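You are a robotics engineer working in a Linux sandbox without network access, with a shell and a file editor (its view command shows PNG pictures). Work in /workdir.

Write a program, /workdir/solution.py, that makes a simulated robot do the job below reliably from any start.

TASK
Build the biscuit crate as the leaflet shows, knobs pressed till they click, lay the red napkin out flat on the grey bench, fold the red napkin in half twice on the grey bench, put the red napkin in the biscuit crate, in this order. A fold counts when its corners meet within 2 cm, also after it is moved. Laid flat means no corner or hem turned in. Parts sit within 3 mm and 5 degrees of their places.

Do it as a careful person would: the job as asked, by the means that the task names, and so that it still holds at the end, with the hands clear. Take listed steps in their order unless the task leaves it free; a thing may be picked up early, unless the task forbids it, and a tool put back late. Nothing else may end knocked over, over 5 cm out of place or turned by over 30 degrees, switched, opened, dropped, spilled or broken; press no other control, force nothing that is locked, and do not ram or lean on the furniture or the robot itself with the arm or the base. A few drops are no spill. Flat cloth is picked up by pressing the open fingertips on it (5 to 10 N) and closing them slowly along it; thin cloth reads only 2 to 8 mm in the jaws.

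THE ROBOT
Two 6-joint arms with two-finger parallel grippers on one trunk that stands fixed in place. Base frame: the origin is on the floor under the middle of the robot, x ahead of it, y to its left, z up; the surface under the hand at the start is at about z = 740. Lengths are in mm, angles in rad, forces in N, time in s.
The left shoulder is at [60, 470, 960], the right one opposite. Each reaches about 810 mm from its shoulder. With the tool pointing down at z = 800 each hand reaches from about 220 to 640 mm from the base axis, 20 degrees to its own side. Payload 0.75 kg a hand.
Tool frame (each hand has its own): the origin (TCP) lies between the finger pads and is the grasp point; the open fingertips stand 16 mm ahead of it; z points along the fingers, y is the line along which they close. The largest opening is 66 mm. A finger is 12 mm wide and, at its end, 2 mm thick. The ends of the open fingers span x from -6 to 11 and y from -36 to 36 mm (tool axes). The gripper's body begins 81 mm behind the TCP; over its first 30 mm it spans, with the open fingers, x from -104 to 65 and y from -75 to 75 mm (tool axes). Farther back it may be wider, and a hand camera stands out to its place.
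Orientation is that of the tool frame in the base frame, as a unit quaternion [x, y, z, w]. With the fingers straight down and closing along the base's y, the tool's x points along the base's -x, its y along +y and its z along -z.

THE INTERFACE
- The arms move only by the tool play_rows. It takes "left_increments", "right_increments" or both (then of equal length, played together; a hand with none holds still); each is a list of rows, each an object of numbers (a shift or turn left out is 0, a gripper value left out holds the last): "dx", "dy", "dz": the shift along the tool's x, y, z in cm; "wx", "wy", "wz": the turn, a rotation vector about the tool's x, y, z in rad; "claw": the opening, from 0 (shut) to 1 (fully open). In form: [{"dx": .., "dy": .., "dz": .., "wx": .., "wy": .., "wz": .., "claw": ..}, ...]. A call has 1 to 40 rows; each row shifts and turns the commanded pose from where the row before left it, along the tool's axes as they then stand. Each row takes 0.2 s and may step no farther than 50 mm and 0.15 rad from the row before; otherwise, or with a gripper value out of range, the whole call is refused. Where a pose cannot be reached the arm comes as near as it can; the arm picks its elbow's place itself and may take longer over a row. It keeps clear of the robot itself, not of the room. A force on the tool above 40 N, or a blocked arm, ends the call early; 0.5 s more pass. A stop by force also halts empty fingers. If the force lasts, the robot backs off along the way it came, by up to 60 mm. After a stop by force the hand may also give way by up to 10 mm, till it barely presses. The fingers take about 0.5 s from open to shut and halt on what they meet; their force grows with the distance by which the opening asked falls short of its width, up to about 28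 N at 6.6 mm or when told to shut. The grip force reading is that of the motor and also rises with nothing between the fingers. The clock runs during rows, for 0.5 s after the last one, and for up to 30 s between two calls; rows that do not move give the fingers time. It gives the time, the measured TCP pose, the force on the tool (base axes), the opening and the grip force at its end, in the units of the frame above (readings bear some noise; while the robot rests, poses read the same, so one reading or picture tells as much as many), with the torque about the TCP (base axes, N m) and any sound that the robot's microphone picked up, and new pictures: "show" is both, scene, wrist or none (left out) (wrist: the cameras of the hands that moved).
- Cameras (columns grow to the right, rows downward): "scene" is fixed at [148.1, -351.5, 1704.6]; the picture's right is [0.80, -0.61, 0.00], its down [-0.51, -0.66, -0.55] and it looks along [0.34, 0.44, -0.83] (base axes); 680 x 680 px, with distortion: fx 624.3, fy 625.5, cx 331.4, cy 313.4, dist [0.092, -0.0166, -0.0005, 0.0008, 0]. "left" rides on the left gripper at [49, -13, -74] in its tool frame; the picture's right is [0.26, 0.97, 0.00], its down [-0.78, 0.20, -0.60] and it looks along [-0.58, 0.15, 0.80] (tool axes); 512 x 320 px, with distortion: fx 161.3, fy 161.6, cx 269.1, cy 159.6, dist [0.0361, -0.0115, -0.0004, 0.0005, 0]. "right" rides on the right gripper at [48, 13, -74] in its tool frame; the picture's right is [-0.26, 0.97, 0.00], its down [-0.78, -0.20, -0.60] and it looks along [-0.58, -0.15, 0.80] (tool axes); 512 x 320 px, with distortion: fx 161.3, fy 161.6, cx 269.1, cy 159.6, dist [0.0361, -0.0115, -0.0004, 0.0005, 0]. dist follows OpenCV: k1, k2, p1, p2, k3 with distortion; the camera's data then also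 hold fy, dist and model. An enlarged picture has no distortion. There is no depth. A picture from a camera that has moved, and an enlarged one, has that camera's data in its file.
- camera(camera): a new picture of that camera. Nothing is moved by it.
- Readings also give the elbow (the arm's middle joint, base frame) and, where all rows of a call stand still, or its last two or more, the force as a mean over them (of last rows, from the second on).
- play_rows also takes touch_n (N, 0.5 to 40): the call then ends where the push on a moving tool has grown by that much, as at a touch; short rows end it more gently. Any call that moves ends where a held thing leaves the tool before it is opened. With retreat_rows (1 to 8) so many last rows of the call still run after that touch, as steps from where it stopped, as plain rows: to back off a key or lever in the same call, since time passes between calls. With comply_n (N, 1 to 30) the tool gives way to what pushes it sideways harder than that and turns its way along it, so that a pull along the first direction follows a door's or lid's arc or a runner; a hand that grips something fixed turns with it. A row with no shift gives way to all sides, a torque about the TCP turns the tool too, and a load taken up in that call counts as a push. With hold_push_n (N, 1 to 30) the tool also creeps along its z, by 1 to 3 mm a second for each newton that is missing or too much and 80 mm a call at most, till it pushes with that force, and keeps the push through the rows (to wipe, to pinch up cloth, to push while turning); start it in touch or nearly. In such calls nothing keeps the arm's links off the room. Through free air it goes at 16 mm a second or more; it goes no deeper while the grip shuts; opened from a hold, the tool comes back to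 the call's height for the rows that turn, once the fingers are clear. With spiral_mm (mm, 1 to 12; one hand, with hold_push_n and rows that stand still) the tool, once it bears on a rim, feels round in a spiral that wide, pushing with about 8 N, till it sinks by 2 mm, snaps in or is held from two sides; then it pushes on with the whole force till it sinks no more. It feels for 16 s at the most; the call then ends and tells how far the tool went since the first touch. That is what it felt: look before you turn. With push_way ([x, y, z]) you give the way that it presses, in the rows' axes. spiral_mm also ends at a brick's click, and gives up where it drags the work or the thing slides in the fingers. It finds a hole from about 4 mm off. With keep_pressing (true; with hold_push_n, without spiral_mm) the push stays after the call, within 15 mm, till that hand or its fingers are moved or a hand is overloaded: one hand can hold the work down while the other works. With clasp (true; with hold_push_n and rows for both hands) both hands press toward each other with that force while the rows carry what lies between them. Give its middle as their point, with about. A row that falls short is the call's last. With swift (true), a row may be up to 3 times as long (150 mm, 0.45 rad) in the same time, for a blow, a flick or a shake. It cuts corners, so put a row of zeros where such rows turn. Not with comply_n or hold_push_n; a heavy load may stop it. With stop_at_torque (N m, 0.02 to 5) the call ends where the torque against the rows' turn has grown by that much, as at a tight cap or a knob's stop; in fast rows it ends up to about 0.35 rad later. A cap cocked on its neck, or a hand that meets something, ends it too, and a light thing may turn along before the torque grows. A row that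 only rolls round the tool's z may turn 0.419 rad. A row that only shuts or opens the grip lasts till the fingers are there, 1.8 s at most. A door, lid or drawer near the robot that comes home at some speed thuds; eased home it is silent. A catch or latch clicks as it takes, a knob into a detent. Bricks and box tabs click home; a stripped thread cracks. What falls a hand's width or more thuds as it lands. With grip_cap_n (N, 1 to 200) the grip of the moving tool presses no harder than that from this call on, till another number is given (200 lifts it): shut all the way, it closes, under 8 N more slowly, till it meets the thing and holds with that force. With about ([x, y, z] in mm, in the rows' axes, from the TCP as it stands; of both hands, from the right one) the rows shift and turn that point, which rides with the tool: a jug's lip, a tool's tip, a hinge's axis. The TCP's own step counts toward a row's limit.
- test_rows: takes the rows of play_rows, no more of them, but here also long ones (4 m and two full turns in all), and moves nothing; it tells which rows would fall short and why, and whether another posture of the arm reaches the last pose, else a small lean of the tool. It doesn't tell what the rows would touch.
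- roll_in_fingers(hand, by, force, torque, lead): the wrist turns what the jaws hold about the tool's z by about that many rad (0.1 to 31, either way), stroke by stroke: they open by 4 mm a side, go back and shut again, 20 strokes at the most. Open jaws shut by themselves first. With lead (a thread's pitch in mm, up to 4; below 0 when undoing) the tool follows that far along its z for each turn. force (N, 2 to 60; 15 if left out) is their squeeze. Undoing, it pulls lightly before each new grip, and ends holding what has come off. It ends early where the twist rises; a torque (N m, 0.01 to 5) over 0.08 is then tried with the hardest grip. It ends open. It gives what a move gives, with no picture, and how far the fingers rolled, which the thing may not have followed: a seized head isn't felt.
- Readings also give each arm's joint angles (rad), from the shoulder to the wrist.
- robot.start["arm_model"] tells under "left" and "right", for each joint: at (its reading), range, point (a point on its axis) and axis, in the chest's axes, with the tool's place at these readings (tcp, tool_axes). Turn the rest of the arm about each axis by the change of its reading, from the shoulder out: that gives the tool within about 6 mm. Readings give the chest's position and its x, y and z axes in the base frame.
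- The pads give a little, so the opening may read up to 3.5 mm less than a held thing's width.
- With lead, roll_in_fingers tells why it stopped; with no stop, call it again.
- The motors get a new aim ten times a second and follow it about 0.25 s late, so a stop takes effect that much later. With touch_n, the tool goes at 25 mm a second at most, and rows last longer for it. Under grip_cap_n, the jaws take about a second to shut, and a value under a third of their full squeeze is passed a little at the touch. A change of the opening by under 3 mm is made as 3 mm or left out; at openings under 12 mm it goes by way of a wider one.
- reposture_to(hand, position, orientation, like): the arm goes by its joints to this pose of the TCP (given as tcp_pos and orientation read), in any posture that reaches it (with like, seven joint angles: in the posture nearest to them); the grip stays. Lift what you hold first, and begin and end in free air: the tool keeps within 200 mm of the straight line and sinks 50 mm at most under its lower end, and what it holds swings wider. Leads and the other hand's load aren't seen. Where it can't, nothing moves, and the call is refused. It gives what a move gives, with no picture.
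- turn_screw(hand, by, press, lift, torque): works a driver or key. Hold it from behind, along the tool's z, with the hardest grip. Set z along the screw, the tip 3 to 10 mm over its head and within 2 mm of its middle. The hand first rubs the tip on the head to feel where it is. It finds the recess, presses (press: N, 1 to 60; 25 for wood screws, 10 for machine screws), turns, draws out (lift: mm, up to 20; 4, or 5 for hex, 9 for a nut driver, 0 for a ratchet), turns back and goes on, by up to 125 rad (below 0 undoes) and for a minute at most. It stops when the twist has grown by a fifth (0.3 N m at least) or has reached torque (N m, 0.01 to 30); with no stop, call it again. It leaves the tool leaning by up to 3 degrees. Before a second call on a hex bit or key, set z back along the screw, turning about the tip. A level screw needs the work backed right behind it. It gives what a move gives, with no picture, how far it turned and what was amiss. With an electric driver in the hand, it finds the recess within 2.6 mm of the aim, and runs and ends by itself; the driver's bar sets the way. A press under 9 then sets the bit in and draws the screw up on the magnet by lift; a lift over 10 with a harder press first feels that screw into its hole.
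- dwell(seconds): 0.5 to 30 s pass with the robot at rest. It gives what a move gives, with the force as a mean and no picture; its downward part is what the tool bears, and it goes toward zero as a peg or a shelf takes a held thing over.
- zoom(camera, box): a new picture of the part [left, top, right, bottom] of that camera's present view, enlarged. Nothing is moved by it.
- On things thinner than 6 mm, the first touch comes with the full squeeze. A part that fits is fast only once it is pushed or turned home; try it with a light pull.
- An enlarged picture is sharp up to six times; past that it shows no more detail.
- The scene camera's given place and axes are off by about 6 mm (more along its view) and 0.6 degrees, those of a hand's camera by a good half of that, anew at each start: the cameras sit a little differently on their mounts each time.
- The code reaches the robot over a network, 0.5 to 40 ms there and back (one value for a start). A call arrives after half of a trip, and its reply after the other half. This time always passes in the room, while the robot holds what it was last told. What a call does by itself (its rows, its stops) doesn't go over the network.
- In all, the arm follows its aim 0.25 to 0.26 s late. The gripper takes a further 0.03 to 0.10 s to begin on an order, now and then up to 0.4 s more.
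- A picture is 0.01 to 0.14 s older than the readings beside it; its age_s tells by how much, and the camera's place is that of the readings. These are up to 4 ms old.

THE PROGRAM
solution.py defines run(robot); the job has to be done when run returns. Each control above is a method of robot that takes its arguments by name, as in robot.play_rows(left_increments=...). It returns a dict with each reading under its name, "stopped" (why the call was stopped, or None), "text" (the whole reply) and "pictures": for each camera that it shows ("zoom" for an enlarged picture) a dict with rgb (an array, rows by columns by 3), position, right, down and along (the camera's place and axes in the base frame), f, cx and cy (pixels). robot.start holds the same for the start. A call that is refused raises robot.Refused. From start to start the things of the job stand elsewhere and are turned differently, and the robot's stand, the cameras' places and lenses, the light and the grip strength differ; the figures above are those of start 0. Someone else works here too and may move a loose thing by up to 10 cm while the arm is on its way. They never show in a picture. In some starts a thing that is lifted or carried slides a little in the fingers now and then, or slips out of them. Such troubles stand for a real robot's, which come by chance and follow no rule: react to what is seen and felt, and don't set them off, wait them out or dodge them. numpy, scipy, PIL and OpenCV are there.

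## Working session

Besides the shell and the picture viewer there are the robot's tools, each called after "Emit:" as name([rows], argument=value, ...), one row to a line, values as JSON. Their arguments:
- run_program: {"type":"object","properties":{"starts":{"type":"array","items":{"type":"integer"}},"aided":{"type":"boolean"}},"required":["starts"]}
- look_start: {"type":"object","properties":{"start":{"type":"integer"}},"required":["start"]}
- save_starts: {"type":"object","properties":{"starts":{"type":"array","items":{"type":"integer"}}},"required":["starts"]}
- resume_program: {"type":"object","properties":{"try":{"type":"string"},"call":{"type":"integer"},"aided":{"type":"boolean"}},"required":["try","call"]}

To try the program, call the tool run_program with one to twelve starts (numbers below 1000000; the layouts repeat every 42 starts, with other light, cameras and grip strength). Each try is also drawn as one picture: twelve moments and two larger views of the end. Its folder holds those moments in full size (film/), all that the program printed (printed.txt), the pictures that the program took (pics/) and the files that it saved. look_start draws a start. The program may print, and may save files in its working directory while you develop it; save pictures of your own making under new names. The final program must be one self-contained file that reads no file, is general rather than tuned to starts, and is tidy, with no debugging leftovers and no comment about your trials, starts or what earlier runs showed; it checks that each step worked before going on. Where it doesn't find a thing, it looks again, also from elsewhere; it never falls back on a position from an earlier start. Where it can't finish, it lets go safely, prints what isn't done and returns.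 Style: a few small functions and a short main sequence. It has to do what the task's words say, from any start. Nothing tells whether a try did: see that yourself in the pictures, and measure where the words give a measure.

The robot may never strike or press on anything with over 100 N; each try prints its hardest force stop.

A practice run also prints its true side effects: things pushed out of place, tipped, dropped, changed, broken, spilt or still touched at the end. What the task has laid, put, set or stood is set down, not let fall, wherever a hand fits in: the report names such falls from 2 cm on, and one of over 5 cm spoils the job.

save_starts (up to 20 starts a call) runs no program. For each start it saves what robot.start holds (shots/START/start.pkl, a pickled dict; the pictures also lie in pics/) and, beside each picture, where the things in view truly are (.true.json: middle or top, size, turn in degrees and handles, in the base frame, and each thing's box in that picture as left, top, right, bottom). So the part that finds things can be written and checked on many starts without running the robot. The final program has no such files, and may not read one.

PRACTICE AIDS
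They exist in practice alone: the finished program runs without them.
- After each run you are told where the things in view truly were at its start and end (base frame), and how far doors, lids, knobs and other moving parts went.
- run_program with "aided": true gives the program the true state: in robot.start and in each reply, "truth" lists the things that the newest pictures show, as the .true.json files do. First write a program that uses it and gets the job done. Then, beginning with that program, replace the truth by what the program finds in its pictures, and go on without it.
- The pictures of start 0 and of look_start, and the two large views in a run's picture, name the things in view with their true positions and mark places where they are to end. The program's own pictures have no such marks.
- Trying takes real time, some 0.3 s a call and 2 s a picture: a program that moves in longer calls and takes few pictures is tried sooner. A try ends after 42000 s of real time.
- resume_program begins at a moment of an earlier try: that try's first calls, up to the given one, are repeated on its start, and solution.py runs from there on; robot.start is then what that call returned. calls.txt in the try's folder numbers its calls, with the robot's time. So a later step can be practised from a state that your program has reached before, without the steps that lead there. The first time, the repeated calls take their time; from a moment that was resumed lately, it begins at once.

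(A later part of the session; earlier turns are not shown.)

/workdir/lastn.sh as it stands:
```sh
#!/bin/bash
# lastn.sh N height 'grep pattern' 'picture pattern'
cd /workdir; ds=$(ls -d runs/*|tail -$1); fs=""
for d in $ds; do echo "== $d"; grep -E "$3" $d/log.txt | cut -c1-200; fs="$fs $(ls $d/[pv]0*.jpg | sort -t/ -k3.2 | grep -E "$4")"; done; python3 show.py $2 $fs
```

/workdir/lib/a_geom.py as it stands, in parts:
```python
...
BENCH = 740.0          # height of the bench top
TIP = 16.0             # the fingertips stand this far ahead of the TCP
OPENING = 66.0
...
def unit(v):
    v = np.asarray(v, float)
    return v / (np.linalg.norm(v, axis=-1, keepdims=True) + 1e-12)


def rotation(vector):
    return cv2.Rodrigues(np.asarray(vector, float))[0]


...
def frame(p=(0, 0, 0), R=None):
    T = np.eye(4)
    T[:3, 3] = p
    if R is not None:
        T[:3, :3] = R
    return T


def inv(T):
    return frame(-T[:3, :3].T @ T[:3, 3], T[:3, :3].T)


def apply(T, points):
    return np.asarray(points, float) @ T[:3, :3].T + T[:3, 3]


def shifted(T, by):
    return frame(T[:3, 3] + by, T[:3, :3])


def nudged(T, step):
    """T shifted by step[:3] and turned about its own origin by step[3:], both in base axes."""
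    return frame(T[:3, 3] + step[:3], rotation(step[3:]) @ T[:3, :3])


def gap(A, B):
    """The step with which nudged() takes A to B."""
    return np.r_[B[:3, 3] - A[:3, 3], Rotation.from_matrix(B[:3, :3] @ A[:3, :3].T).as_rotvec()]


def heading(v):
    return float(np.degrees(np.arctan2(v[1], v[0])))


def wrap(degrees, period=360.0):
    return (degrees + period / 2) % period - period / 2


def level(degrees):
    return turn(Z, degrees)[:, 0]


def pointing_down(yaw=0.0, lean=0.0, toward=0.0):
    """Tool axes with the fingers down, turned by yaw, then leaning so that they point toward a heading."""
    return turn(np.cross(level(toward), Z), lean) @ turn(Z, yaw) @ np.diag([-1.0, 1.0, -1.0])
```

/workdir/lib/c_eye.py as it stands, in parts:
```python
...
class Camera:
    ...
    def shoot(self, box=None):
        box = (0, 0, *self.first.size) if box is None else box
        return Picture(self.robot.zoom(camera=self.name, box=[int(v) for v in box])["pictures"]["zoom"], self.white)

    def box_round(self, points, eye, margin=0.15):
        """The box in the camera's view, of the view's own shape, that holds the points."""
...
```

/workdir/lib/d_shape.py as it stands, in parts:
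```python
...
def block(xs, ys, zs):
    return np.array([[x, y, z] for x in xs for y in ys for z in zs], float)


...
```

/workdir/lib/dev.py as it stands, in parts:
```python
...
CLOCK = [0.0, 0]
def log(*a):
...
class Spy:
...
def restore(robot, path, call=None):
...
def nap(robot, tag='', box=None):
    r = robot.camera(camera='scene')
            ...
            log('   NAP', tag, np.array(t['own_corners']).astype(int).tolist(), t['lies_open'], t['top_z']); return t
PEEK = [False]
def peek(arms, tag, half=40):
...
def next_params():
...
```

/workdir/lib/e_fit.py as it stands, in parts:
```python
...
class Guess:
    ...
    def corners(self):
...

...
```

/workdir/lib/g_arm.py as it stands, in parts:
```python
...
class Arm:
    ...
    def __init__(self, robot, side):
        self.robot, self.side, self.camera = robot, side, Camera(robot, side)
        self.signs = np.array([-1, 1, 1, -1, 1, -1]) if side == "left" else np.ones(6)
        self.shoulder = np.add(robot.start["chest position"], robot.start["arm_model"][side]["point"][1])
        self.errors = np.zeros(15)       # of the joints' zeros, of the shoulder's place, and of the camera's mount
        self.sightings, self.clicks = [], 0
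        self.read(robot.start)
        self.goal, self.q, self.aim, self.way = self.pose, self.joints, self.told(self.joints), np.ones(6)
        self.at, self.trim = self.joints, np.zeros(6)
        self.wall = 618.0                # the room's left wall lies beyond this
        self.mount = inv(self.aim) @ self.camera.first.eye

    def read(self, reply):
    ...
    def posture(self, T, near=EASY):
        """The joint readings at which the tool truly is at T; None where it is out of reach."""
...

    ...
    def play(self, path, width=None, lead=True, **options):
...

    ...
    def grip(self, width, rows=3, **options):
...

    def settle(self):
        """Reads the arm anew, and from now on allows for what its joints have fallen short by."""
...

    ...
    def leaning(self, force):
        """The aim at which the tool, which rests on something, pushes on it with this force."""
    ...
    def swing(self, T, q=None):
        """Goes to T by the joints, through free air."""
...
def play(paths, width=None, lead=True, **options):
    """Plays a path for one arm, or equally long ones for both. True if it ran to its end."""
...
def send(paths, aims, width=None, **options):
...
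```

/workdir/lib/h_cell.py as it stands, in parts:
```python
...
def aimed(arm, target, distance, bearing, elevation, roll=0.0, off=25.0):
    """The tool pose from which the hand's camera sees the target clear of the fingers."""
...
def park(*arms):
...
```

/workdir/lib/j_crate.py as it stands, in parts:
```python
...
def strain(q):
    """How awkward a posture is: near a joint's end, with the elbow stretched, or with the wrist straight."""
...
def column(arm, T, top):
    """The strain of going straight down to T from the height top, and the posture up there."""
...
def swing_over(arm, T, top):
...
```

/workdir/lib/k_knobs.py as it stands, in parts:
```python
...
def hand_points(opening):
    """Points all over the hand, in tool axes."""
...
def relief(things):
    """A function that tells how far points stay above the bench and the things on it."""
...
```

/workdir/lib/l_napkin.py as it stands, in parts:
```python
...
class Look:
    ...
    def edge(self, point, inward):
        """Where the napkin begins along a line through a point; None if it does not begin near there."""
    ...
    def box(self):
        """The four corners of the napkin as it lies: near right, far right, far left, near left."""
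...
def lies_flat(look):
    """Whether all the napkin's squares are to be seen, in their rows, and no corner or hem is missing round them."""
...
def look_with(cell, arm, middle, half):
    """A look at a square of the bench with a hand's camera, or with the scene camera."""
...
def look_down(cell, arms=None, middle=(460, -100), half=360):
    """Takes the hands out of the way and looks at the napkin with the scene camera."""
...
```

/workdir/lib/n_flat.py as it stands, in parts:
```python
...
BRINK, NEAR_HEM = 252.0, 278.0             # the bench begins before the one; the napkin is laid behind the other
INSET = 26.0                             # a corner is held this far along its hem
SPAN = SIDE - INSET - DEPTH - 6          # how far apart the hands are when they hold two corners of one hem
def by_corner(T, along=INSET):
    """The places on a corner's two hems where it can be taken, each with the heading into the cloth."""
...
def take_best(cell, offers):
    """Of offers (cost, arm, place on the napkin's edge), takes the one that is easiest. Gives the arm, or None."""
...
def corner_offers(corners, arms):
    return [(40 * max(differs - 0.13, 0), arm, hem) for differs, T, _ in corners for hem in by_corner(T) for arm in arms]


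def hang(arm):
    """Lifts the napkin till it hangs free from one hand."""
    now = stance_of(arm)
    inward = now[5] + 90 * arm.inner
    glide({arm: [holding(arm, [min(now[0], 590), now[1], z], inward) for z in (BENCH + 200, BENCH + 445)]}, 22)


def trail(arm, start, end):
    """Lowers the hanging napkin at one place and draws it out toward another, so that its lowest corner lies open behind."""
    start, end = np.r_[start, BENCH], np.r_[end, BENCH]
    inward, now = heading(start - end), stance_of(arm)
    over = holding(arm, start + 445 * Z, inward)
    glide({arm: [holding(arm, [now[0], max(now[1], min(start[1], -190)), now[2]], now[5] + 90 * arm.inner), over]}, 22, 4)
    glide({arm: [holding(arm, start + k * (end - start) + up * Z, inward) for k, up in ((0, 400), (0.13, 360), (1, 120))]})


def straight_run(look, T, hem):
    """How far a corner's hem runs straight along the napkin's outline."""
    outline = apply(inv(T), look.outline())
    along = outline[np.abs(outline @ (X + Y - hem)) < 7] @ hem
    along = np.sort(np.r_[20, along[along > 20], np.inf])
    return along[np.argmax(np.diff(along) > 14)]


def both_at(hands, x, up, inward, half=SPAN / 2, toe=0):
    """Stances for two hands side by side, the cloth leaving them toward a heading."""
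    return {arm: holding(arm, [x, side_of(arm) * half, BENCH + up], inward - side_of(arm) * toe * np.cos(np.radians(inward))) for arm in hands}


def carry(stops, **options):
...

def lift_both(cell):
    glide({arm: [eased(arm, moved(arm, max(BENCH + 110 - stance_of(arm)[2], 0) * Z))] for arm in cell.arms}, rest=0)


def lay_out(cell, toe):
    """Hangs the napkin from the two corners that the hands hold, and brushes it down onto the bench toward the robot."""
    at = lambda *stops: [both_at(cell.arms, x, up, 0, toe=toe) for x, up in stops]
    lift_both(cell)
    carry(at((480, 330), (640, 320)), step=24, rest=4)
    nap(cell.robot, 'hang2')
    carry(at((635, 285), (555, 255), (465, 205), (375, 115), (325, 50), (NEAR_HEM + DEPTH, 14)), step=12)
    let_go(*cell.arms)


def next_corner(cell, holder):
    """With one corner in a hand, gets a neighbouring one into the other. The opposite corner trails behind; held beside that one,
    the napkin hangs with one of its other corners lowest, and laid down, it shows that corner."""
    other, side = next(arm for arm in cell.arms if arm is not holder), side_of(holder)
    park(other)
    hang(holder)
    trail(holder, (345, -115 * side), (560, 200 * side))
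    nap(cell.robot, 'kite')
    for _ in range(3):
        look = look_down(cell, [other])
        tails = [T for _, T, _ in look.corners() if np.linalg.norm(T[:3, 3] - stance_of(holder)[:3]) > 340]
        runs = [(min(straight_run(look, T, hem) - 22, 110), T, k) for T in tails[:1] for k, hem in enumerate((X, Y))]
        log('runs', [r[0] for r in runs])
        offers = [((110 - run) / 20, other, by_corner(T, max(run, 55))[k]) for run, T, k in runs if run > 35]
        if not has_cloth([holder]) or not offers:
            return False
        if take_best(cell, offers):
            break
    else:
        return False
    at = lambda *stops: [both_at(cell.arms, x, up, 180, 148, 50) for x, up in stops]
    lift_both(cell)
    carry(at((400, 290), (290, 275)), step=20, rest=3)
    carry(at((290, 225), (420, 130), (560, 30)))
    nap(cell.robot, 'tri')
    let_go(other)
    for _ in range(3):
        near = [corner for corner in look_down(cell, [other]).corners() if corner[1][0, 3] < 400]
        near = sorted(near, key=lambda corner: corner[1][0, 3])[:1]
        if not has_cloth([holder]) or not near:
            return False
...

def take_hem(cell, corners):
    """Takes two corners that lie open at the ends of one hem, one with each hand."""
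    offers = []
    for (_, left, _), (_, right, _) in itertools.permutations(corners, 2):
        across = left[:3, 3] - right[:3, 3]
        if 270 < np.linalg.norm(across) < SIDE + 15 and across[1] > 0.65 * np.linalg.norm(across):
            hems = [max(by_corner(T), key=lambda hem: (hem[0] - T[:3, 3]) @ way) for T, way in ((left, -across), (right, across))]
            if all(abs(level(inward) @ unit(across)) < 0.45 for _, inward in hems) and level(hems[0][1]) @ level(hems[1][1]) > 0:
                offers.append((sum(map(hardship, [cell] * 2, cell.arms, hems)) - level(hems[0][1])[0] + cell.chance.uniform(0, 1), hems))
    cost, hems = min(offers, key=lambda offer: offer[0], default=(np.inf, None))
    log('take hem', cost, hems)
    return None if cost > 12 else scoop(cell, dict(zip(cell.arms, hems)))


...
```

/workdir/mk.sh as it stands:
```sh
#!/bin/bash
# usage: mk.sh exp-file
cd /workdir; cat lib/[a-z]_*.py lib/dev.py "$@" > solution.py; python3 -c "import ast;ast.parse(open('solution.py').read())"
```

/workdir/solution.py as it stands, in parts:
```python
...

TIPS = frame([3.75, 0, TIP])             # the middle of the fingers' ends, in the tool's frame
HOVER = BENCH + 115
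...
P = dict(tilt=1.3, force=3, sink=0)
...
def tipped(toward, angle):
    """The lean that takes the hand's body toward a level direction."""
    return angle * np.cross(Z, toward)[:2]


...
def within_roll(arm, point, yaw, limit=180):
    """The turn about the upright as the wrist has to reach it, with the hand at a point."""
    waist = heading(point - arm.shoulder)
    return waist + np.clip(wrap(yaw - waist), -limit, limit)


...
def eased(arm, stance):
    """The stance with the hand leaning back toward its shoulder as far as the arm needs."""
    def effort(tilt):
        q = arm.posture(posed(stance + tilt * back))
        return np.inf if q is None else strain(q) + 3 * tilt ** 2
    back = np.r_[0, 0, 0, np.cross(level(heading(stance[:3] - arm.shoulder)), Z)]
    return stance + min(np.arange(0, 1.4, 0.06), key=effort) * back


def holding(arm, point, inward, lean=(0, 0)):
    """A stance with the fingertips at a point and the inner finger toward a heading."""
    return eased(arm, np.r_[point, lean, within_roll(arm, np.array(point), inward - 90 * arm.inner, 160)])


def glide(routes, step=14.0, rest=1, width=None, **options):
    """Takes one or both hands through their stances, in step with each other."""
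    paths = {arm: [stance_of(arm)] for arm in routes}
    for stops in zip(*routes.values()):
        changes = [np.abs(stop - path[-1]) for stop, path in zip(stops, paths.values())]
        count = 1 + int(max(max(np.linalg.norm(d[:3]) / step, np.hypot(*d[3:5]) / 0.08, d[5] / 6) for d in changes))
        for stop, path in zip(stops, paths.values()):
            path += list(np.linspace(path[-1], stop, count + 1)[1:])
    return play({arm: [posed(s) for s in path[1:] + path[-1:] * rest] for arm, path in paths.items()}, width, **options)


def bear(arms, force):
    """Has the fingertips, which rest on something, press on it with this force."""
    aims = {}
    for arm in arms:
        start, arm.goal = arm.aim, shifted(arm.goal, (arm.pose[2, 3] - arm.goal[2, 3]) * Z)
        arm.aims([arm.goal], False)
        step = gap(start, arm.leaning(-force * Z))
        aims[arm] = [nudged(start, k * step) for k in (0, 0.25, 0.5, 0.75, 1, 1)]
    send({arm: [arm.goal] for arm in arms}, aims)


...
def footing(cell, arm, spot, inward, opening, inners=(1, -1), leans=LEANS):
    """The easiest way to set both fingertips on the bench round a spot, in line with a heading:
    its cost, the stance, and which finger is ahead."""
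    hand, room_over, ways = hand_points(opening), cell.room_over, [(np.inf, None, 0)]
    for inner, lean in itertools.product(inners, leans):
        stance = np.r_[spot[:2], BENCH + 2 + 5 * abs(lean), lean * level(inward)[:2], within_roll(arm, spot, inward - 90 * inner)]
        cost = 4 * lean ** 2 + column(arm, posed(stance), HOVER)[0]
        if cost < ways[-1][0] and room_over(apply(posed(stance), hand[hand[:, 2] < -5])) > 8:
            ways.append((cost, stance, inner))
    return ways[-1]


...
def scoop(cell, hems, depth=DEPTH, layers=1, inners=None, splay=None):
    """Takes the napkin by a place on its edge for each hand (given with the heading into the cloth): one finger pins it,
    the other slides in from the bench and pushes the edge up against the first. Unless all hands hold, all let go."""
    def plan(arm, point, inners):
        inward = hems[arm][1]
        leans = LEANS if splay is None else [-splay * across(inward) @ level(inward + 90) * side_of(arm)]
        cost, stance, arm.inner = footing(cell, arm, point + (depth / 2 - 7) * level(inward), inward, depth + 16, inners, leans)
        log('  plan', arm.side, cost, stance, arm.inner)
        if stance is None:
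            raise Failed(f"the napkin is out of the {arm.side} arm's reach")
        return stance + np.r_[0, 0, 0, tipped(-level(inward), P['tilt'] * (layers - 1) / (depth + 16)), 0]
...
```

View /workdir/tmp/m.jpg

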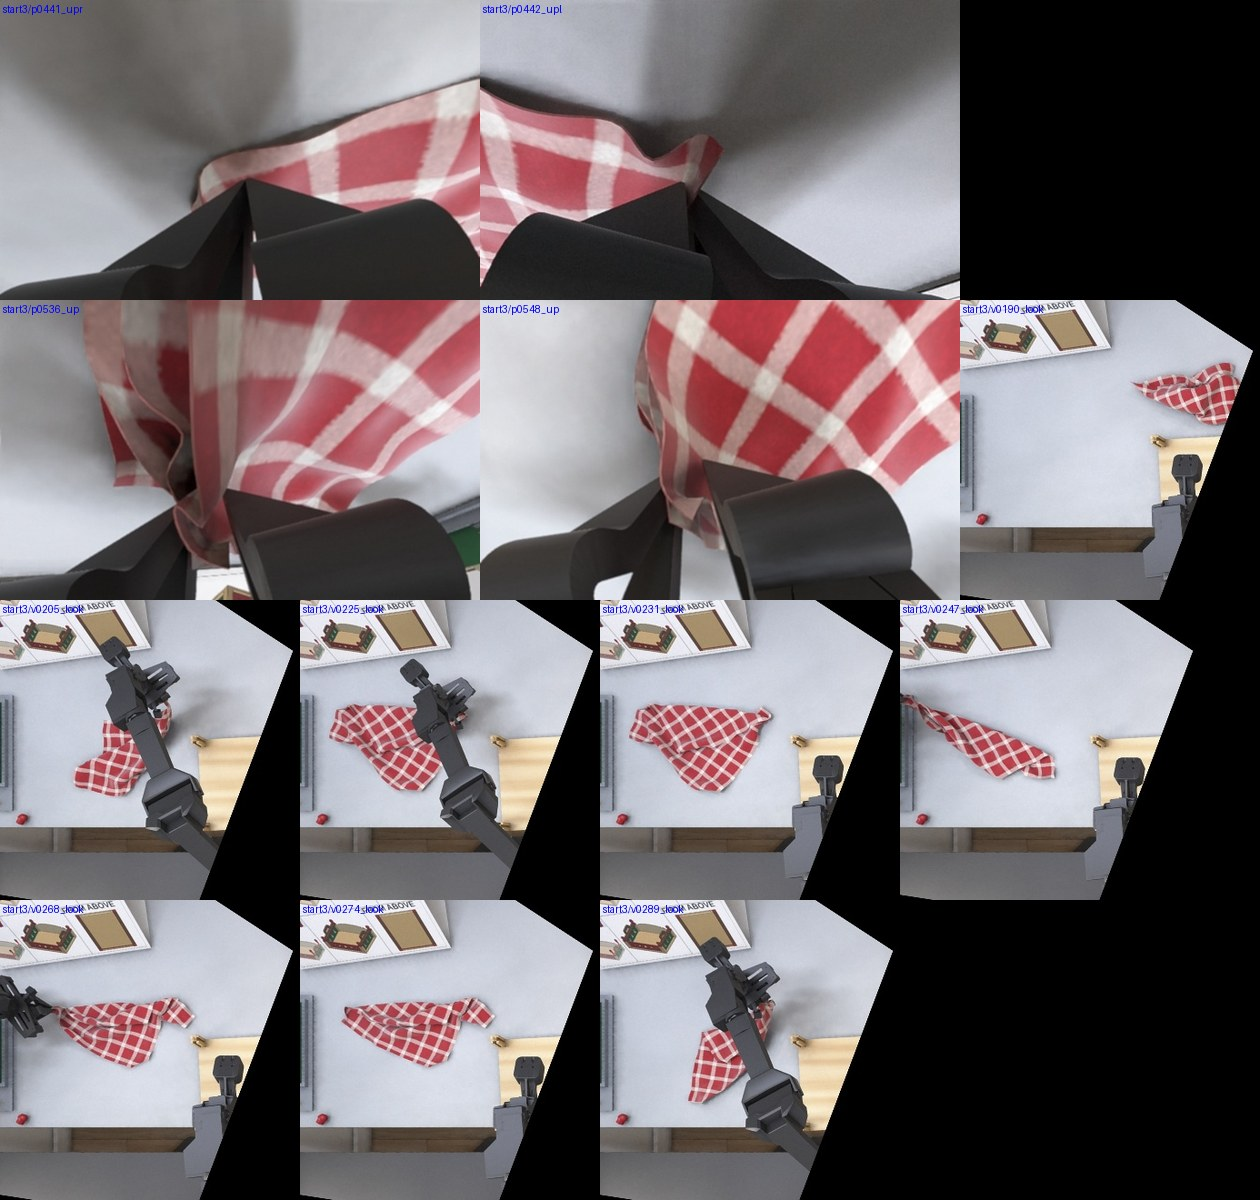

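```bash
cd /workdir && cp -r lib lib_v7 && cat > lib/m_hold.py <<'EOF'


# ---------------------------------------------------------------- holding the napkin
# A stance is a tool pose as six numbers that can be blended: the place of the fingertips,
# the hand's lean (a level rotation vector) and its turn about the upright (degrees).

TIPS = frame([3.75, 0, TIP])             # the middle of the fingers' ends, in the tool's frame
HOVER = BENCH + 115
LEANS = np.arange(-0.72, 0.73, 0.08)
DEPTH = 30.0                             # how much of a single hem a hand takes
GRIPS = {1: 2.0, 2: 3.0, 4: 3.0}         # the opening that holds so many layers without creasing them


def side_of(arm):
    return 1 if arm.side == "left" else -1


def tipped(toward, angle):
    """The lean that takes the hand's body toward a level direction."""
    return angle * np.cross(Z, toward)[:2]


def posed(stance):
    return frame(stance[:3], rotation([*stance[3:5], 0]) @ pointing_down(stance[5])) @ inv(TIPS)


def within_roll(arm, point, yaw, limit=180):
    """The turn about the upright as the wrist has to reach it, with the hand at a point."""
    waist = heading(point - arm.shoulder)
    return waist + np.clip(wrap(yaw - waist), -limit, limit)


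def stance_of(arm):
    axes, point = arm.goal[:3, :3], (arm.goal @ TIPS)[:3, 3]
    lean = unit(np.cross(-Z, axes[:, 2])) * np.arccos(np.clip(-axes[2, 2], -1, 1))
    return np.r_[point, lean[:2], within_roll(arm, point, heading(-rotation(-lean) @ axes[:, 0]))]


def moved(stance, by):
    return stance + np.r_[by, 0, 0, 0]


def eased(arm, stance):
    """The stance with the hand leaning back toward its shoulder as far as the arm needs."""
    def effort(tilt):
        q = arm.posture(posed(stance + tilt * back))
        return np.inf if q is None else strain(q) + 3 * tilt ** 2
    back = np.r_[0, 0, 0, np.cross(level(heading(stance[:3] - arm.shoulder)), Z)]
    return stance + min(np.arange(0, 1.4, 0.06), key=effort) * back


def holding(arm, point, inward, lean=(0, 0)):
    """A stance with the fingertips at a point and the inner finger toward a heading."""
    return eased(arm, np.r_[point, lean, within_roll(arm, np.array(point), inward - 90 * arm.inner, 160)])


def at_height(arm, height):
    now = stance_of(arm)
    return eased(arm, moved(now, (BENCH + height - now[2]) * Z))


def glide(routes, step=14.0, rest=1, width=None):
    """Takes one or both hands through their stances, in step with each other."""
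    paths = {arm: [stance_of(arm)] for arm in routes}
    for stops in zip(*routes.values()):
        changes = [np.abs(stop - path[-1]) for stop, path in zip(stops, paths.values())]
        count = 1 + int(max(max(np.linalg.norm(d[:3]) / step, np.hypot(*d[3:5]) / 0.08, d[5] / 6) for d in changes))
        for stop, path in zip(stops, paths.values()):
            path += list(np.linspace(path[-1], stop, count + 1)[1:])
    return play({arm: [posed(s) for s in path[1:] + path[-1:] * rest] for arm, path in paths.items()}, width)


def bear(arms, force):
    """Has the fingertips, which rest on something, press on it with this force."""
    aims = {}
    for arm in arms:
        start, arm.goal = arm.aim, shifted(arm.goal, (arm.pose[2, 3] - arm.goal[2, 3]) * Z)
        arm.aims([arm.goal], False)
        step = gap(start, arm.leaning(-force * Z))
        aims[arm] = [nudged(start, k * step) for k in (0, 0.25, 0.5, 0.75, 1, 1)]
    send({arm: [arm.goal] for arm in arms}, aims)


def come_near(stances, width):
    glide({arm: [moved(stance, 12 * Z)] for arm, stance in stances.items()}, width=width)
    for arm in stances:
        arm.settle()


def touch(stances):
    """Sets the fingertips down afresh, wherever they stand."""
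    glide({arm: [moved(stance_of(arm), max(stance[2] + 7 - stance_of(arm)[2], 0) * Z), moved(stance, 7 * Z), moved(stance, -5 * Z)]
           for arm, stance in stances.items()}, 3, 2)


def lift_off(arms, height):
    for arm in arms:
        arm.trim = np.zeros(6)
    play({arm: [shifted(arm.goal, k ** 1.6 * height * Z) for k in np.linspace(0.2, 1, 6)] for arm in arms})


def back_off(arms, height=100):
    glide({arm: [at_height(arm, max(height, stance_of(arm)[2] - BENCH))] for arm in arms}, 20, 0)


def footing(cell, arm, spot, inward, opening, inners=(1, -1), leans=LEANS):
    """The easiest way to set both fingertips on the bench round a spot, in line with a heading:
    its cost, the stance, and which finger is ahead."""
    hand, ways = hand_points(opening), [(np.inf, None, 0)]
    for inner, lean in itertools.product(inners, leans):
        stance = np.r_[spot[:2], BENCH + 2 + 5 * abs(lean), lean * level(inward)[:2], within_roll(arm, spot, inward - 90 * inner)]
        cost = 4 * lean ** 2 + column(arm, posed(stance), HOVER)[0]
        if cost < ways[-1][0] and cell.room_over(apply(posed(stance), hand[hand[:, 2] < -5])) > 8:
            ways.append((cost, stance, inner))
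    return ways[-1]


def tilted(arm, stance, slope):
    """The stance with the inner fingertip raised and the outer one lowered."""
    return stance + np.r_[0, 0, 0, tipped(-arm.inner * level(stance[5] + 90), slope), 0]


def tip_height(arm, finger):
    """How high the inner (1) or the outer (-1) fingertip is."""
    return apply(arm.pose @ TIPS, finger * arm.inner * (arm.width / 2 + 1) * Y)[2]


def straddle(stances, opening, layers):
    """Presses the outer fingertip of each hand on the bench and the inner one on the cloth, having felt how high each is.
    Gives how much higher the inner one is set."""
    come_near(stances, opening)
    touch({arm: tilted(arm, stance, (3 + 0.7 * layers) / opening) for arm, stance in stances.items()})
    bench = {arm: tip_height(arm, -1) for arm in stances}
    stances = {arm: moved(stance, (bench[arm] - BENCH) * Z) for arm, stance in stances.items()}
    touch({arm: tilted(arm, stance, (0.7 * layers - 2.5) / opening) for arm, stance in stances.items()})
    rises = {arm: tip_height(arm, 1) - bench[arm] + 0.7 for arm in stances}
    touch({arm: tilted(arm, stance, rises[arm] / opening) for arm, stance in stances.items()})
    bear(stances, 8)
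    log('  straddle', [(round(bench[a] - BENCH, 1), round(rises[a] - 0.7, 1), round(tip_height(a, -1) - bench[a], 1), round(tip_height(a, 1) - bench[a], 1)) for a in stances])
    return rises


def gather(rises, opening, grip):
    """Shuts each hand so that its inner finger stays where it is and the outer one sweeps the bench."""
    starts = {arm: (tilted(arm, stance_of(arm), -rise / opening), arm.trim) for arm, rise in rises.items()}
    pose = lambda arm, w: posed(moved(tilted(arm, starts[arm][0], rises[arm] / max(w, 0.55 * opening)),
                                      (opening - w) / 2 * arm.inner * level(starts[arm][0][5] + 90)))
    for _ in range(4):
        widths = np.r_[np.arange(max(arm.width for arm in rises) - 4, 12, -4), grip, grip, grip]
        for arm in rises:
            arm.trim = starts[arm][1]
        if play({arm: [pose(arm, w) for w in widths] for arm in rises}, widths, False):
            break
    for arm in rises:
        for wider in (5, 8, 12):         # a fold that stands across the jaws tips over when it is let loose
            if arm.width > grip + 3:
                log('  JAM', arm.side, arm.width)
                arm.grip(arm.width + wider, lead=False)
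                any(arm.play([arm.goal] * 4, grip, False) for _ in range(2))


def scoop(cell, hems, depth=DEPTH, layers=1, inners=None, leans=None):
    """Takes the napkin by a place on its edge for each hand (given with the heading into the cloth): one finger pins it,
    the other slides in over the bench and pushes the edge up against the first. False if an edge is not there."""
    opening = min(depth + 16, OPENING)

    def plan(arm, point, inners):
        inward = hems[arm][1]
        spot = point + (depth + 1 - opening / 2) * level(inward)
        cost, stance, arm.inner = footing(cell, arm, spot, inward, opening, inners, [leans[arm]] if leans else LEANS)
        log('  plan', arm.side, cost, stance, arm.inner)
        return stance

    stances = {arm: plan(arm, hems[arm][0], [inners[arm]] if inners else (1, -1)) for arm in hems}
    if any(stance is None for stance in stances.values()):
        return False
    for arm, stance in stances.items():
        swing_over(arm, posed(stance), HOVER)
    glide({arm: [moved(stance, 55 * Z)] for arm, stance in stances.items()}, 20, 2, OPENING)
    edges = {arm: look_with(cell, arm, hem[0], 60).edge(*hem) for arm, hem in hems.items()}
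    log('  edges', *hems.values(), *edges.values())
    stances = {arm: None if edge is None else plan(arm, edge, [arm.inner]) for arm, edge in edges.items()}
    if any(stance is None for stance in stances.values()):
        back_off(hems)
        return False
    gather(straddle(stances, opening, layers), opening, GRIPS[layers])
    w = [arm.width for arm in hems]
    lift_off(hems, 24)
    log('  SCOOPED', depth, w, [arm.width for arm in hems], [arm.squeeze for arm in hems]); peek(hems, 'up')
    return True


def let_go(*arms):
    """Opens the hands just over the bench, so that what they hold springs out flat."""
    if any(stance_of(arm)[2] > BENCH + 36 for arm in arms):
        glide({arm: [at_height(arm, 28)] for arm in arms}, 10)
    any(play({arm: [arm.goal] * 3 for arm in arms}, 60) for _ in range(2))
    back_off(arms)


def slide(cell, routes):
    """Sets the shut fingertips of one or both hands on the napkin and draws it over the bench through their stances."""
    for arm, route in routes.items():
        swing_over(arm, posed(route[0]), HOVER)
    firsts = {arm: route[0] for arm, route in routes.items()}
    come_near(firsts, 0)
    touch(firsts)
    bear(routes, 1.5)
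    glide({arm: [moved(stance, (stance_of(arm)[2] - route[0][2]) * Z) for stance in route[1:]] for arm, route in routes.items()}, 7)
    lift_off(routes, 40)
    back_off(routes)
EOF
python3 - <<'EOF'
import re
p='/workdir/lib/n_flat.py'; s=open(p).read()
a=s.index('def hang(arm):'); b=s.index('def straight_run')
s=s[:a]+'''def hang(arm):
    """Lifts the napkin till it hangs free from one hand."""
    now = stance_of(arm)
    inward = now[5] + 90 * arm.inner
    glide({arm: [holding(arm, [min(now[0], 590), now[1], z], inward) for z in (BENCH + 200, BENCH + 445)]}, 22)


def trail(arm, start, end):
    """Lowers the hanging napkin on a slope from one place to another, so that its lowest corner lies open behind."""
    start, end = np.r_[start, BENCH], np.r_[end, BENCH]
    inward, now = heading(start - end), stance_of(arm)
    over = holding(arm, start + 445 * Z, inward)
    glide({arm: [holding(arm, [now[0], max(now[1], min(start[1], -190)), now[2]], now[5] + 90 * arm.inner), over]}, 22, 5)
    glide({arm: [holding(arm, start + k * (end - start) + up * Z, inward) for k, up in ((0.25, 385), (0.6, 270), (1, 120))]})


'''+s[b:]
a=s.index('def lift_both(cell):'); b=s.index('def take_hem')
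s=s[:a]+'''def lay_out(cell, toe):
    """Hangs the napkin from the two corners that the hands hold, and brushes it down onto the bench toward the robot."""
    at = lambda *stops: [both_at(cell.arms, x, up, 0, toe=toe) for x, up in stops]
    back_off(cell.arms, 110)
    carry(at((480, 330), (655, 320)), step=24, rest=5)
    nap(cell.robot, 'hang2')
    carry(at((555, 258), (465, 205), (375, 115), (330, 55), (NEAR_HEM + DEPTH + 2, 26)), step=12)
    let_go(*cell.arms)


def look_over(cell, arm, spot):
    """A look from above at the bench round a spot, with a free hand."""
    target = np.r_[spot, BENCH]
    poses = [aimed(arm, target, 330, heading(arm.shoulder - target), elevation) for elevation in (70, 60, 50)]
    arm.swing(next((T for T in poses if arm.posture(T) is not None), poses[-1]))
    arm.grip(OPENING, 1)
    return look_with(cell, arm, target, 190)


def tail_offers(look, holder, other):
    """Places on the hems next to the corner that trails behind the holding hand, the farther from that corner the better."""
    tails = [T for _, T, _ in look.corners() if np.linalg.norm(T[:3, 3] - stance_of(holder)[:3]) > 340]
    runs = [(min(straight_run(look, T, hem) - 22, 130), T, k) for T in tails[:1] for k, hem in enumerate((X, Y))]
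    log('runs', [r[0] for r in runs])
    return [((130 - run) / 20, other, by_corner(T, max(run, 55))[k]) for run, T, k in runs if run > 35]


def apex_offers(look, other):
    """Places by the corner that lies nearest to the robot."""
    outline = look.outline()
    apex = outline[np.argmin(outline[:, 0])]
    near = [corner for corner in look.corners() if corner[1][0, 3] < apex[0] + 30]
    log('apex', apex, [(round(d, 2), T[:2, 3].round()) for d, T, _ in near])
    return corner_offers(near[:1], [other]) + [(5, other, (apex, 0))]


def next_corner(cell, holder):
    """With one corner in a hand, gets a neighbouring one into the other. The opposite corner trails behind; held beside that one,
    the napkin hangs with one of its other corners lowest, and laid down, it shows that corner."""
    other, side = next(arm for arm in cell.arms if arm is not holder), side_of(holder)
    park(other)
    hang(holder)
    trail(holder, (320, -150 * side), (575, 205 * side))
    nap(cell.robot, 'kite')
    if not any(take_best(cell, tail_offers(look_over(cell, other, (400, -50 * side)), holder, other)) for _ in range(2)):
        return False
    at = lambda *stops: [both_at(cell.arms, x, up, 180, 148, 50) for x, up in stops]
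    back_off(cell.arms, 110)
    carry(at((400, 300), (275, 295)), step=20, rest=5)
    carry(at((380, 230), (500, 130), (590, 30)))
    nap(cell.robot, 'tri')
    let_go(other)
    return any(take_best(cell, apex_offers(look_over(cell, other, (370, 0)), other)) for _ in range(2))


'''+s[b:]
s=s.replace("[(40 * max(differs - 0.13, 0), arm, hem)","[(40 * max(differs - 0.13, 0), arm, hem)")
s=s.replace("""def both_at(hands, x, up, inward, half=SPAN / 2, toe=0):""","""def both_at(hands, x, up, inward, half=SPAN / 2, toe=0):""")
open(p,'w').write(s)
p='/workdir/lib/g_arm.py'; s=open(p).read()
s=s.replace("        self.wall = 618.0 ","        self.inner = 1                   # which finger, by the tool's y, is on the side of the cloth that the hand holds\n        self.wall = 618.0 ")
open(p,'w').write(s)
EOF
cat > exp/v1.py <<'EOF'


def run(robot):
    robot = Spy(robot); next_params()
    cell = restore(robot, '/workdir/runs/039_start3/flat.pkl'); L, R = cell.arms
    cell.room_over = relief(cell.things)
    GRIPS[1] = P['w']
    for _ in range(P['n']):
        look = look_down(cell, None, (440, 0), 260); nap(robot, 'flat'); log(lies_flat(look))
        C = look.box(); way = unit(C[3] - C[0]); inward = heading(way) - 90
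        if not scoop(cell, {L: (C[3] - INSET * way, inward), R: (C[0] + INSET * way, inward)}, DEPTH, 1, {L: 1, R: 1}): return
        nap(robot, 'scooped')
        lay_out(cell, 0)
    look = look_down(cell, None, (440, 0), 260); nap(robot, 'flat'); log(lies_flat(look))
    zoomed(cell, look.points.mean(0), 'flat')
EOF
sed -i 's/^PEEK = \[False\]/PEEK = [False]; P = {}/' lib/dev.py
cat >> lib/dev.py <<'EOF'
def zoomed(cell, at, tag, half=200):
    pic = cell.scene.shoot(cell.scene.box_round(np.asarray(at) + block([-half, half], [-half, half], [0]), cell.scene_eye, 0))
    cv2.imwrite('p%04d_%s.jpg' % (CLOCK[1], tag), pic.rgb[..., ::-1])
EOF
./mk.sh exp/v1.py; echo '[{"w":2.0,"n":2},{"w":2.6,"n":2}]' > tmp/params.json
```

```text
(no output)
```

Emit:
resume_program(try="039_start3", call=426, aided=true)

```text
refused: try: one of 071_start3, 072_start3, 073_start3, 074_start3, 075_start3, 076_start3, 077_start3, 078_start3, 079_start3, 080_start3, 081_start3, 082_start3
```

Emit:
resume_program(try="039_start3", call=426, aided=true)

```text
refused: try: one of 071_start3, 072_start3, 073_start3, 074_start3, 075_start3, 076_start3, 077_start3, 078_start3, 079_start3, 080_start3, 081_start3, 082_start3
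```

```bash
cd /workdir; ./lastn.sh 2 400 '.' 'p0|v0'
```

```text
== runs/081_start3
   0 #0 PARAMS {'moves': [[16, 3, 4, 0], [16, 0, 4, 0], [16, 0, 4, 0]]}
 761 #544 begin r p [ 457.08 -104.35  756.53] err [0. 0. 0.] [0. 0. 0.] F [-2.6 -5.6  9. ] w 10.70
 764 #547    STOP play_rows stopped in row 5 (right hand): the held thing left the tool; the commanded pose is now the measured one
 764 #547 after 16 3 4 0 3.80 4.40
 766 #550    NAP  [[452, -106, 789], [461, -103, 813], [456, -108, 813], [453, -106, 782]] 0.23 813.00
 766 #550 TRIAL 3.40 [49. 73. 73. 42.]
 773 #553    NAP hang [[370, -18, 1081], [370, -21, 1107], [364, -25, 1104], [372, -15, 1075]] 0.11 1107.00
 773 #553       gaps [26, 25, 7, 8, 33, 32]
 773 #553  r p [ 372.28  -15.08 1077.26] err [-0.02  0.55 -0.75] [ 0.13 -0.08  0.01] F [ 9.1 11.3  3.7] w 3.40
== runs/082_start3
   0 #0 PARAMS {'moves': [[16, 0, 0, 12], [16, 0, 0, -24], [16, 0, 0, 12]]}
 761 #544 begin r p [ 457.08 -104.35  756.53] err [0. 0. 0.] [0. 0. 0.] F [-2.6 -5.6  9. ] w 10.70
 764 #547    STOP play_rows stopped in row 5 (right hand): the held thing left the tool; the commanded pose is now the measured one
 764 #547 after 16 0 0 12 3.80 4.30
 766 #550    NAP  [[452, -103, 790], [461, -98, 813], [455, -107, 813], [452, -103, 784]] 0.23 813.00
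 766 #550 TRIAL 3.40 [50. 73. 73. 44.]
 773 #553    NAP hang [[369, -16, 1077], [373, -20, 1101], [364, -25, 1098], [370, -14, 1071]] 0.11 1101.00
 773 #553       gaps [25, 23, 6, 11, 31, 30]
 773 #553  r p [ 371.66  -12.76 1073.14] err [-0.26  0.11 -2.94] [-0.29  0.2  -0.03] F [ 4.4  4.9 -1.6] w 3.40
(1280, 1200)
```

View /workdir/tmp/m.jpg

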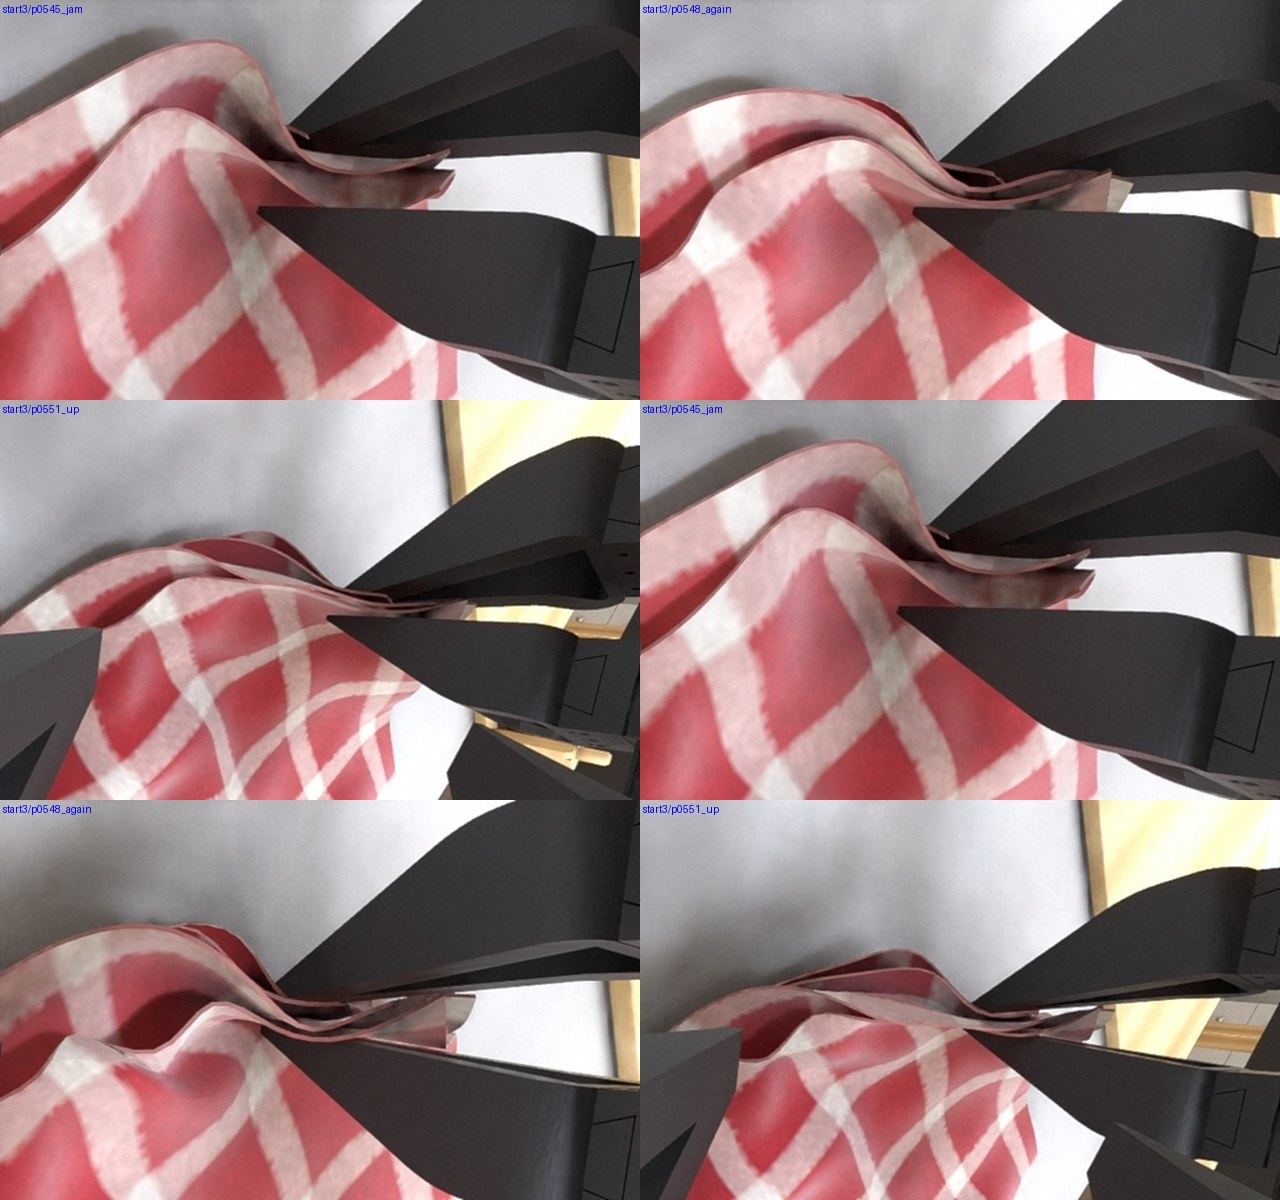

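```bash
cd /workdir && for d in 039 076; do sed -n '424,428p' runs/${d}_start3/calls.txt; done; cat tmp/params.json
```

```text
424 614.8 s reposture_to
425 614.8 s zoom
426 615.0 s camera
427 617.5 s reposture_to
428 619.8 s reposture_to
424 614.8 s reposture_to
425 614.8 s zoom
426 615.0 s camera
427 615.0 s zoom
428 615.2 s camera
[{"w":2.0,"n":2},{"w":2.6,"n":2}]
```

Emit:
resume_program(try="076_start3", call=426, aided=true)

```text
start 3: the program ran to its end; ended at 679 s after 47 calls; force stops 9, the hardest at 58 N; side effects: none; picture: runs/083_start3/film.png
truly, at the start (base frame, mm): crate base middle [493.0, 64.0, 779.0], turned -78.0 degrees; green fir side middle [475.0, 405.0, 773.0], turned 0.0 degrees; red star side middle [475.0, 370.0, 773.0], turned 0.0 degrees; cream arched side middle [475.0, 335.0, 784.0], turned 0.0 degrees; green fir side middle [475.0, 300.0, 773.0], turned 0.0 degrees; handle rail middle [475.0, 486.0, 781.0], turned 0.0 degrees; handle rail middle [475.0, 443.0, 781.0], turned 0.0 degrees; red corner knob middle [303.0, 489.0, 759.0], turned -78.0 degrees; red corner knob middle [277.0, 421.0, 752.0], turned 149.0 degrees; red corner knob middle [320.0, 347.0, 759.0], turned -102.0 degrees; red corner knob middle [268.0, 248.0, 750.0], turned -119.0 degrees; red napkin middle [428.0, -245.0, 756.0], its own corners [[388.0, -284.0, 741.0], [329.0, -239.0, 754.0], [415.0, -145.0, 741.0], [532.0, -329.0, 741.0]], 35% lying open; grey bench top [645.0, 30.0, 740.0], turned 90.0 degrees; biscuit crate top [493.0, 64.0, 749.0], turned -78.0 degrees; crate parts board middle [450.0, 390.0, 750.0], turned -90.0 degrees
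truly, at the end (base frame, mm): crate base middle [366.0, -367.0, 779.0], turned -87.0 degrees; green fir side middle [475.0, 405.0, 773.0], turned 0.0 degrees; red star side middle [475.0, 370.0, 773.0], turned 0.0 degrees; cream arched side middle [475.0, 335.0, 784.0], turned 0.0 degrees; green fir side middle [475.0, 300.0, 773.0], turned 0.0 degrees; handle rail middle [475.0, 486.0, 781.0], turned 0.0 degrees; handle rail middle [475.0, 443.0, 781.0], turned 0.0 degrees; red corner knob middle [303.0, 489.0, 759.0], turned -78.0 degrees; red corner knob middle [277.0, 421.0, 752.0], turned 149.0 degrees; red corner knob middle [320.0, 347.0, 759.0], turned -102.0 degrees; red corner knob middle [268.0, 248.0, 750.0], turned -119.0 degrees; red napkin middle [406.0, 1.0, 742.0], its own corners [[549.0, 183.0, 742.0], [574.0, -143.0, 751.0], [262.0, -168.0, 752.0], [228.0, 139.0, 742.0]], 94% lying open; grey bench top [645.0, 30.0, 740.0], turned 90.0 degrees; biscuit crate top [366.0, -367.0, 749.0], turned -87.0 degrees; crate parts board middle [450.0, 390.0, 750.0], turned -90.0 degrees
```

```bash
cd /workdir; ./lastn.sh 1 400 '.' 'p0|v0'
```

```text
== runs/083_start3
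   0 #0 PARAMS {'w': 2.0, 'n': 2}
   0 #428    NAP flat [[580, 178, 742], [585, -145, 751], [268, -159, 741], [257, 164, 741]] 0.96 751.00
   0 #428    squares 64 area 1.01
   0 #428    flat: ripple 7.75 missing 3.00 [7. 7.]
   0 #428 True
   0 #428   plan left 0.06 [265.9 136.9 742.   -0.   -0.  -87.7] 1
   0 #428   plan right 0.25 [ 276.7 -138.7  742.    -0.    -0.   -87.7] 1
 622 #433   edges (array([257.9, 136.6, 741. ]), 2.251439366987057) (array([ 268.7, -139. ,  741. ]), 2.251439366987057) [256.4 136.6 741. ] [ 268.2 -139.   741. ]
 622 #433   plan left 0.06 [264.4 136.9 742.   -0.   -0.  -87.7] 1
 622 #433   plan right 0.25 [ 276.2 -138.7  742.    -0.    -0.   -87.7] 1
 636 #440   straddle [(np.float64(-2.2), np.float64(3.9), np.float64(-0.9), np.float64(4.3)), (np.float64(-1.4), np.float64(1.1), np.float64(-0.2), np.float64(1.6))]
 639 #441    STOP play_rows stopped in row 11 (left hand): the force on the tool passed its limit at 40 N (the readings are from after the stop) (hand on the robot's body); the c
 642 #442    STOP play_rows stopped in row 10 (left hand): the force on the tool passed its limit at 40 N (the readings are from after the stop) (hand on the robot's body); the c
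 644 #443    STOP play_rows stopped in row 8 (left hand): the force on the tool passed its limit at 42 N (the readings are from after the stop) (hand on the robot's body); the co
 646 #444    STOP play_rows stopped in row 8 (left hand): the force on the tool passed its limit at 41 N (the readings are from after the stop) (hand on the robot's body); the co
 646 #444   JAM left 35.20
 648 #446   JAM left 36.30
 651 #448   JAM left 37.40
 654 #450    STOP play_rows stopped in row 2 (right hand): the held thing left the tool; the commanded pose is now the measured one
 654 #451   JAM right 10.70
 657 #453    STOP play_rows stopped in row 2 (right hand): the held thing left the tool; the commanded pose is now the measured one
 660 #455    STOP play_rows stopped in row 5 (left hand): the force on the tool passed its limit at 49 N (the readings are from after the stop) (hand on the robot's body); the co
 660 #455   SCOOPED 30.00 [37.5, 2.2] [34.5, 2.2] [24.0, 1.9]
 660 #456    NAP scooped [[562, 176, 742], [574, -150, 751], [294, -170, 752], [245, 144, 743]] 0.94 763.00
 661 #457    STOP play_rows stopped in row 3 (left hand): the force on the tool passed its limit at 49 N (the readings are from after the stop) (hand on the robot's body); the co
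 662 #458    STOP play_rows stopped in row 3 (left hand): the force on the tool passed its limit at 55 N (the readings are from after the stop) (hand on the robot's body); the co
 662 #459    NAP hang2 [[552, 182, 742], [574, -144, 751], [309, -168, 775], [246, 133, 763]] 0.92 785.00
 663 #460    STOP play_rows stopped in row 5 (left hand): the force on the tool passed its limit at 58 N (the readings are from after the stop) (hand on the robot's body); the co
 664 #461    STOP play_rows stopped in row 4 (left hand): the force on the tool passed its limit at 49 N (the readings are from after the stop) (hand on the robot's body); the co
 672 #467    NAP flat [[549, 183, 742], [574, -143, 751], [262, -168, 752], [228, 139, 742]] 0.94 758.00
 672 #467    squares 63 area 0.99
 672 #467 False
 672 #467   plan left 0.04 [236.8 116.5 742.   -0.   -0.  -83.4] 1
 672 #467   plan right 0.24 [ 267.5 -147.3  742.    -0.    -0.   -83.4] 1
 678 #472   edges (array([228.8, 115.6, 741. ]), 6.647766973972168) (array([ 259.6, -148.2,  741. ]), 6.647766973972168) None None
(1200, 400)
```

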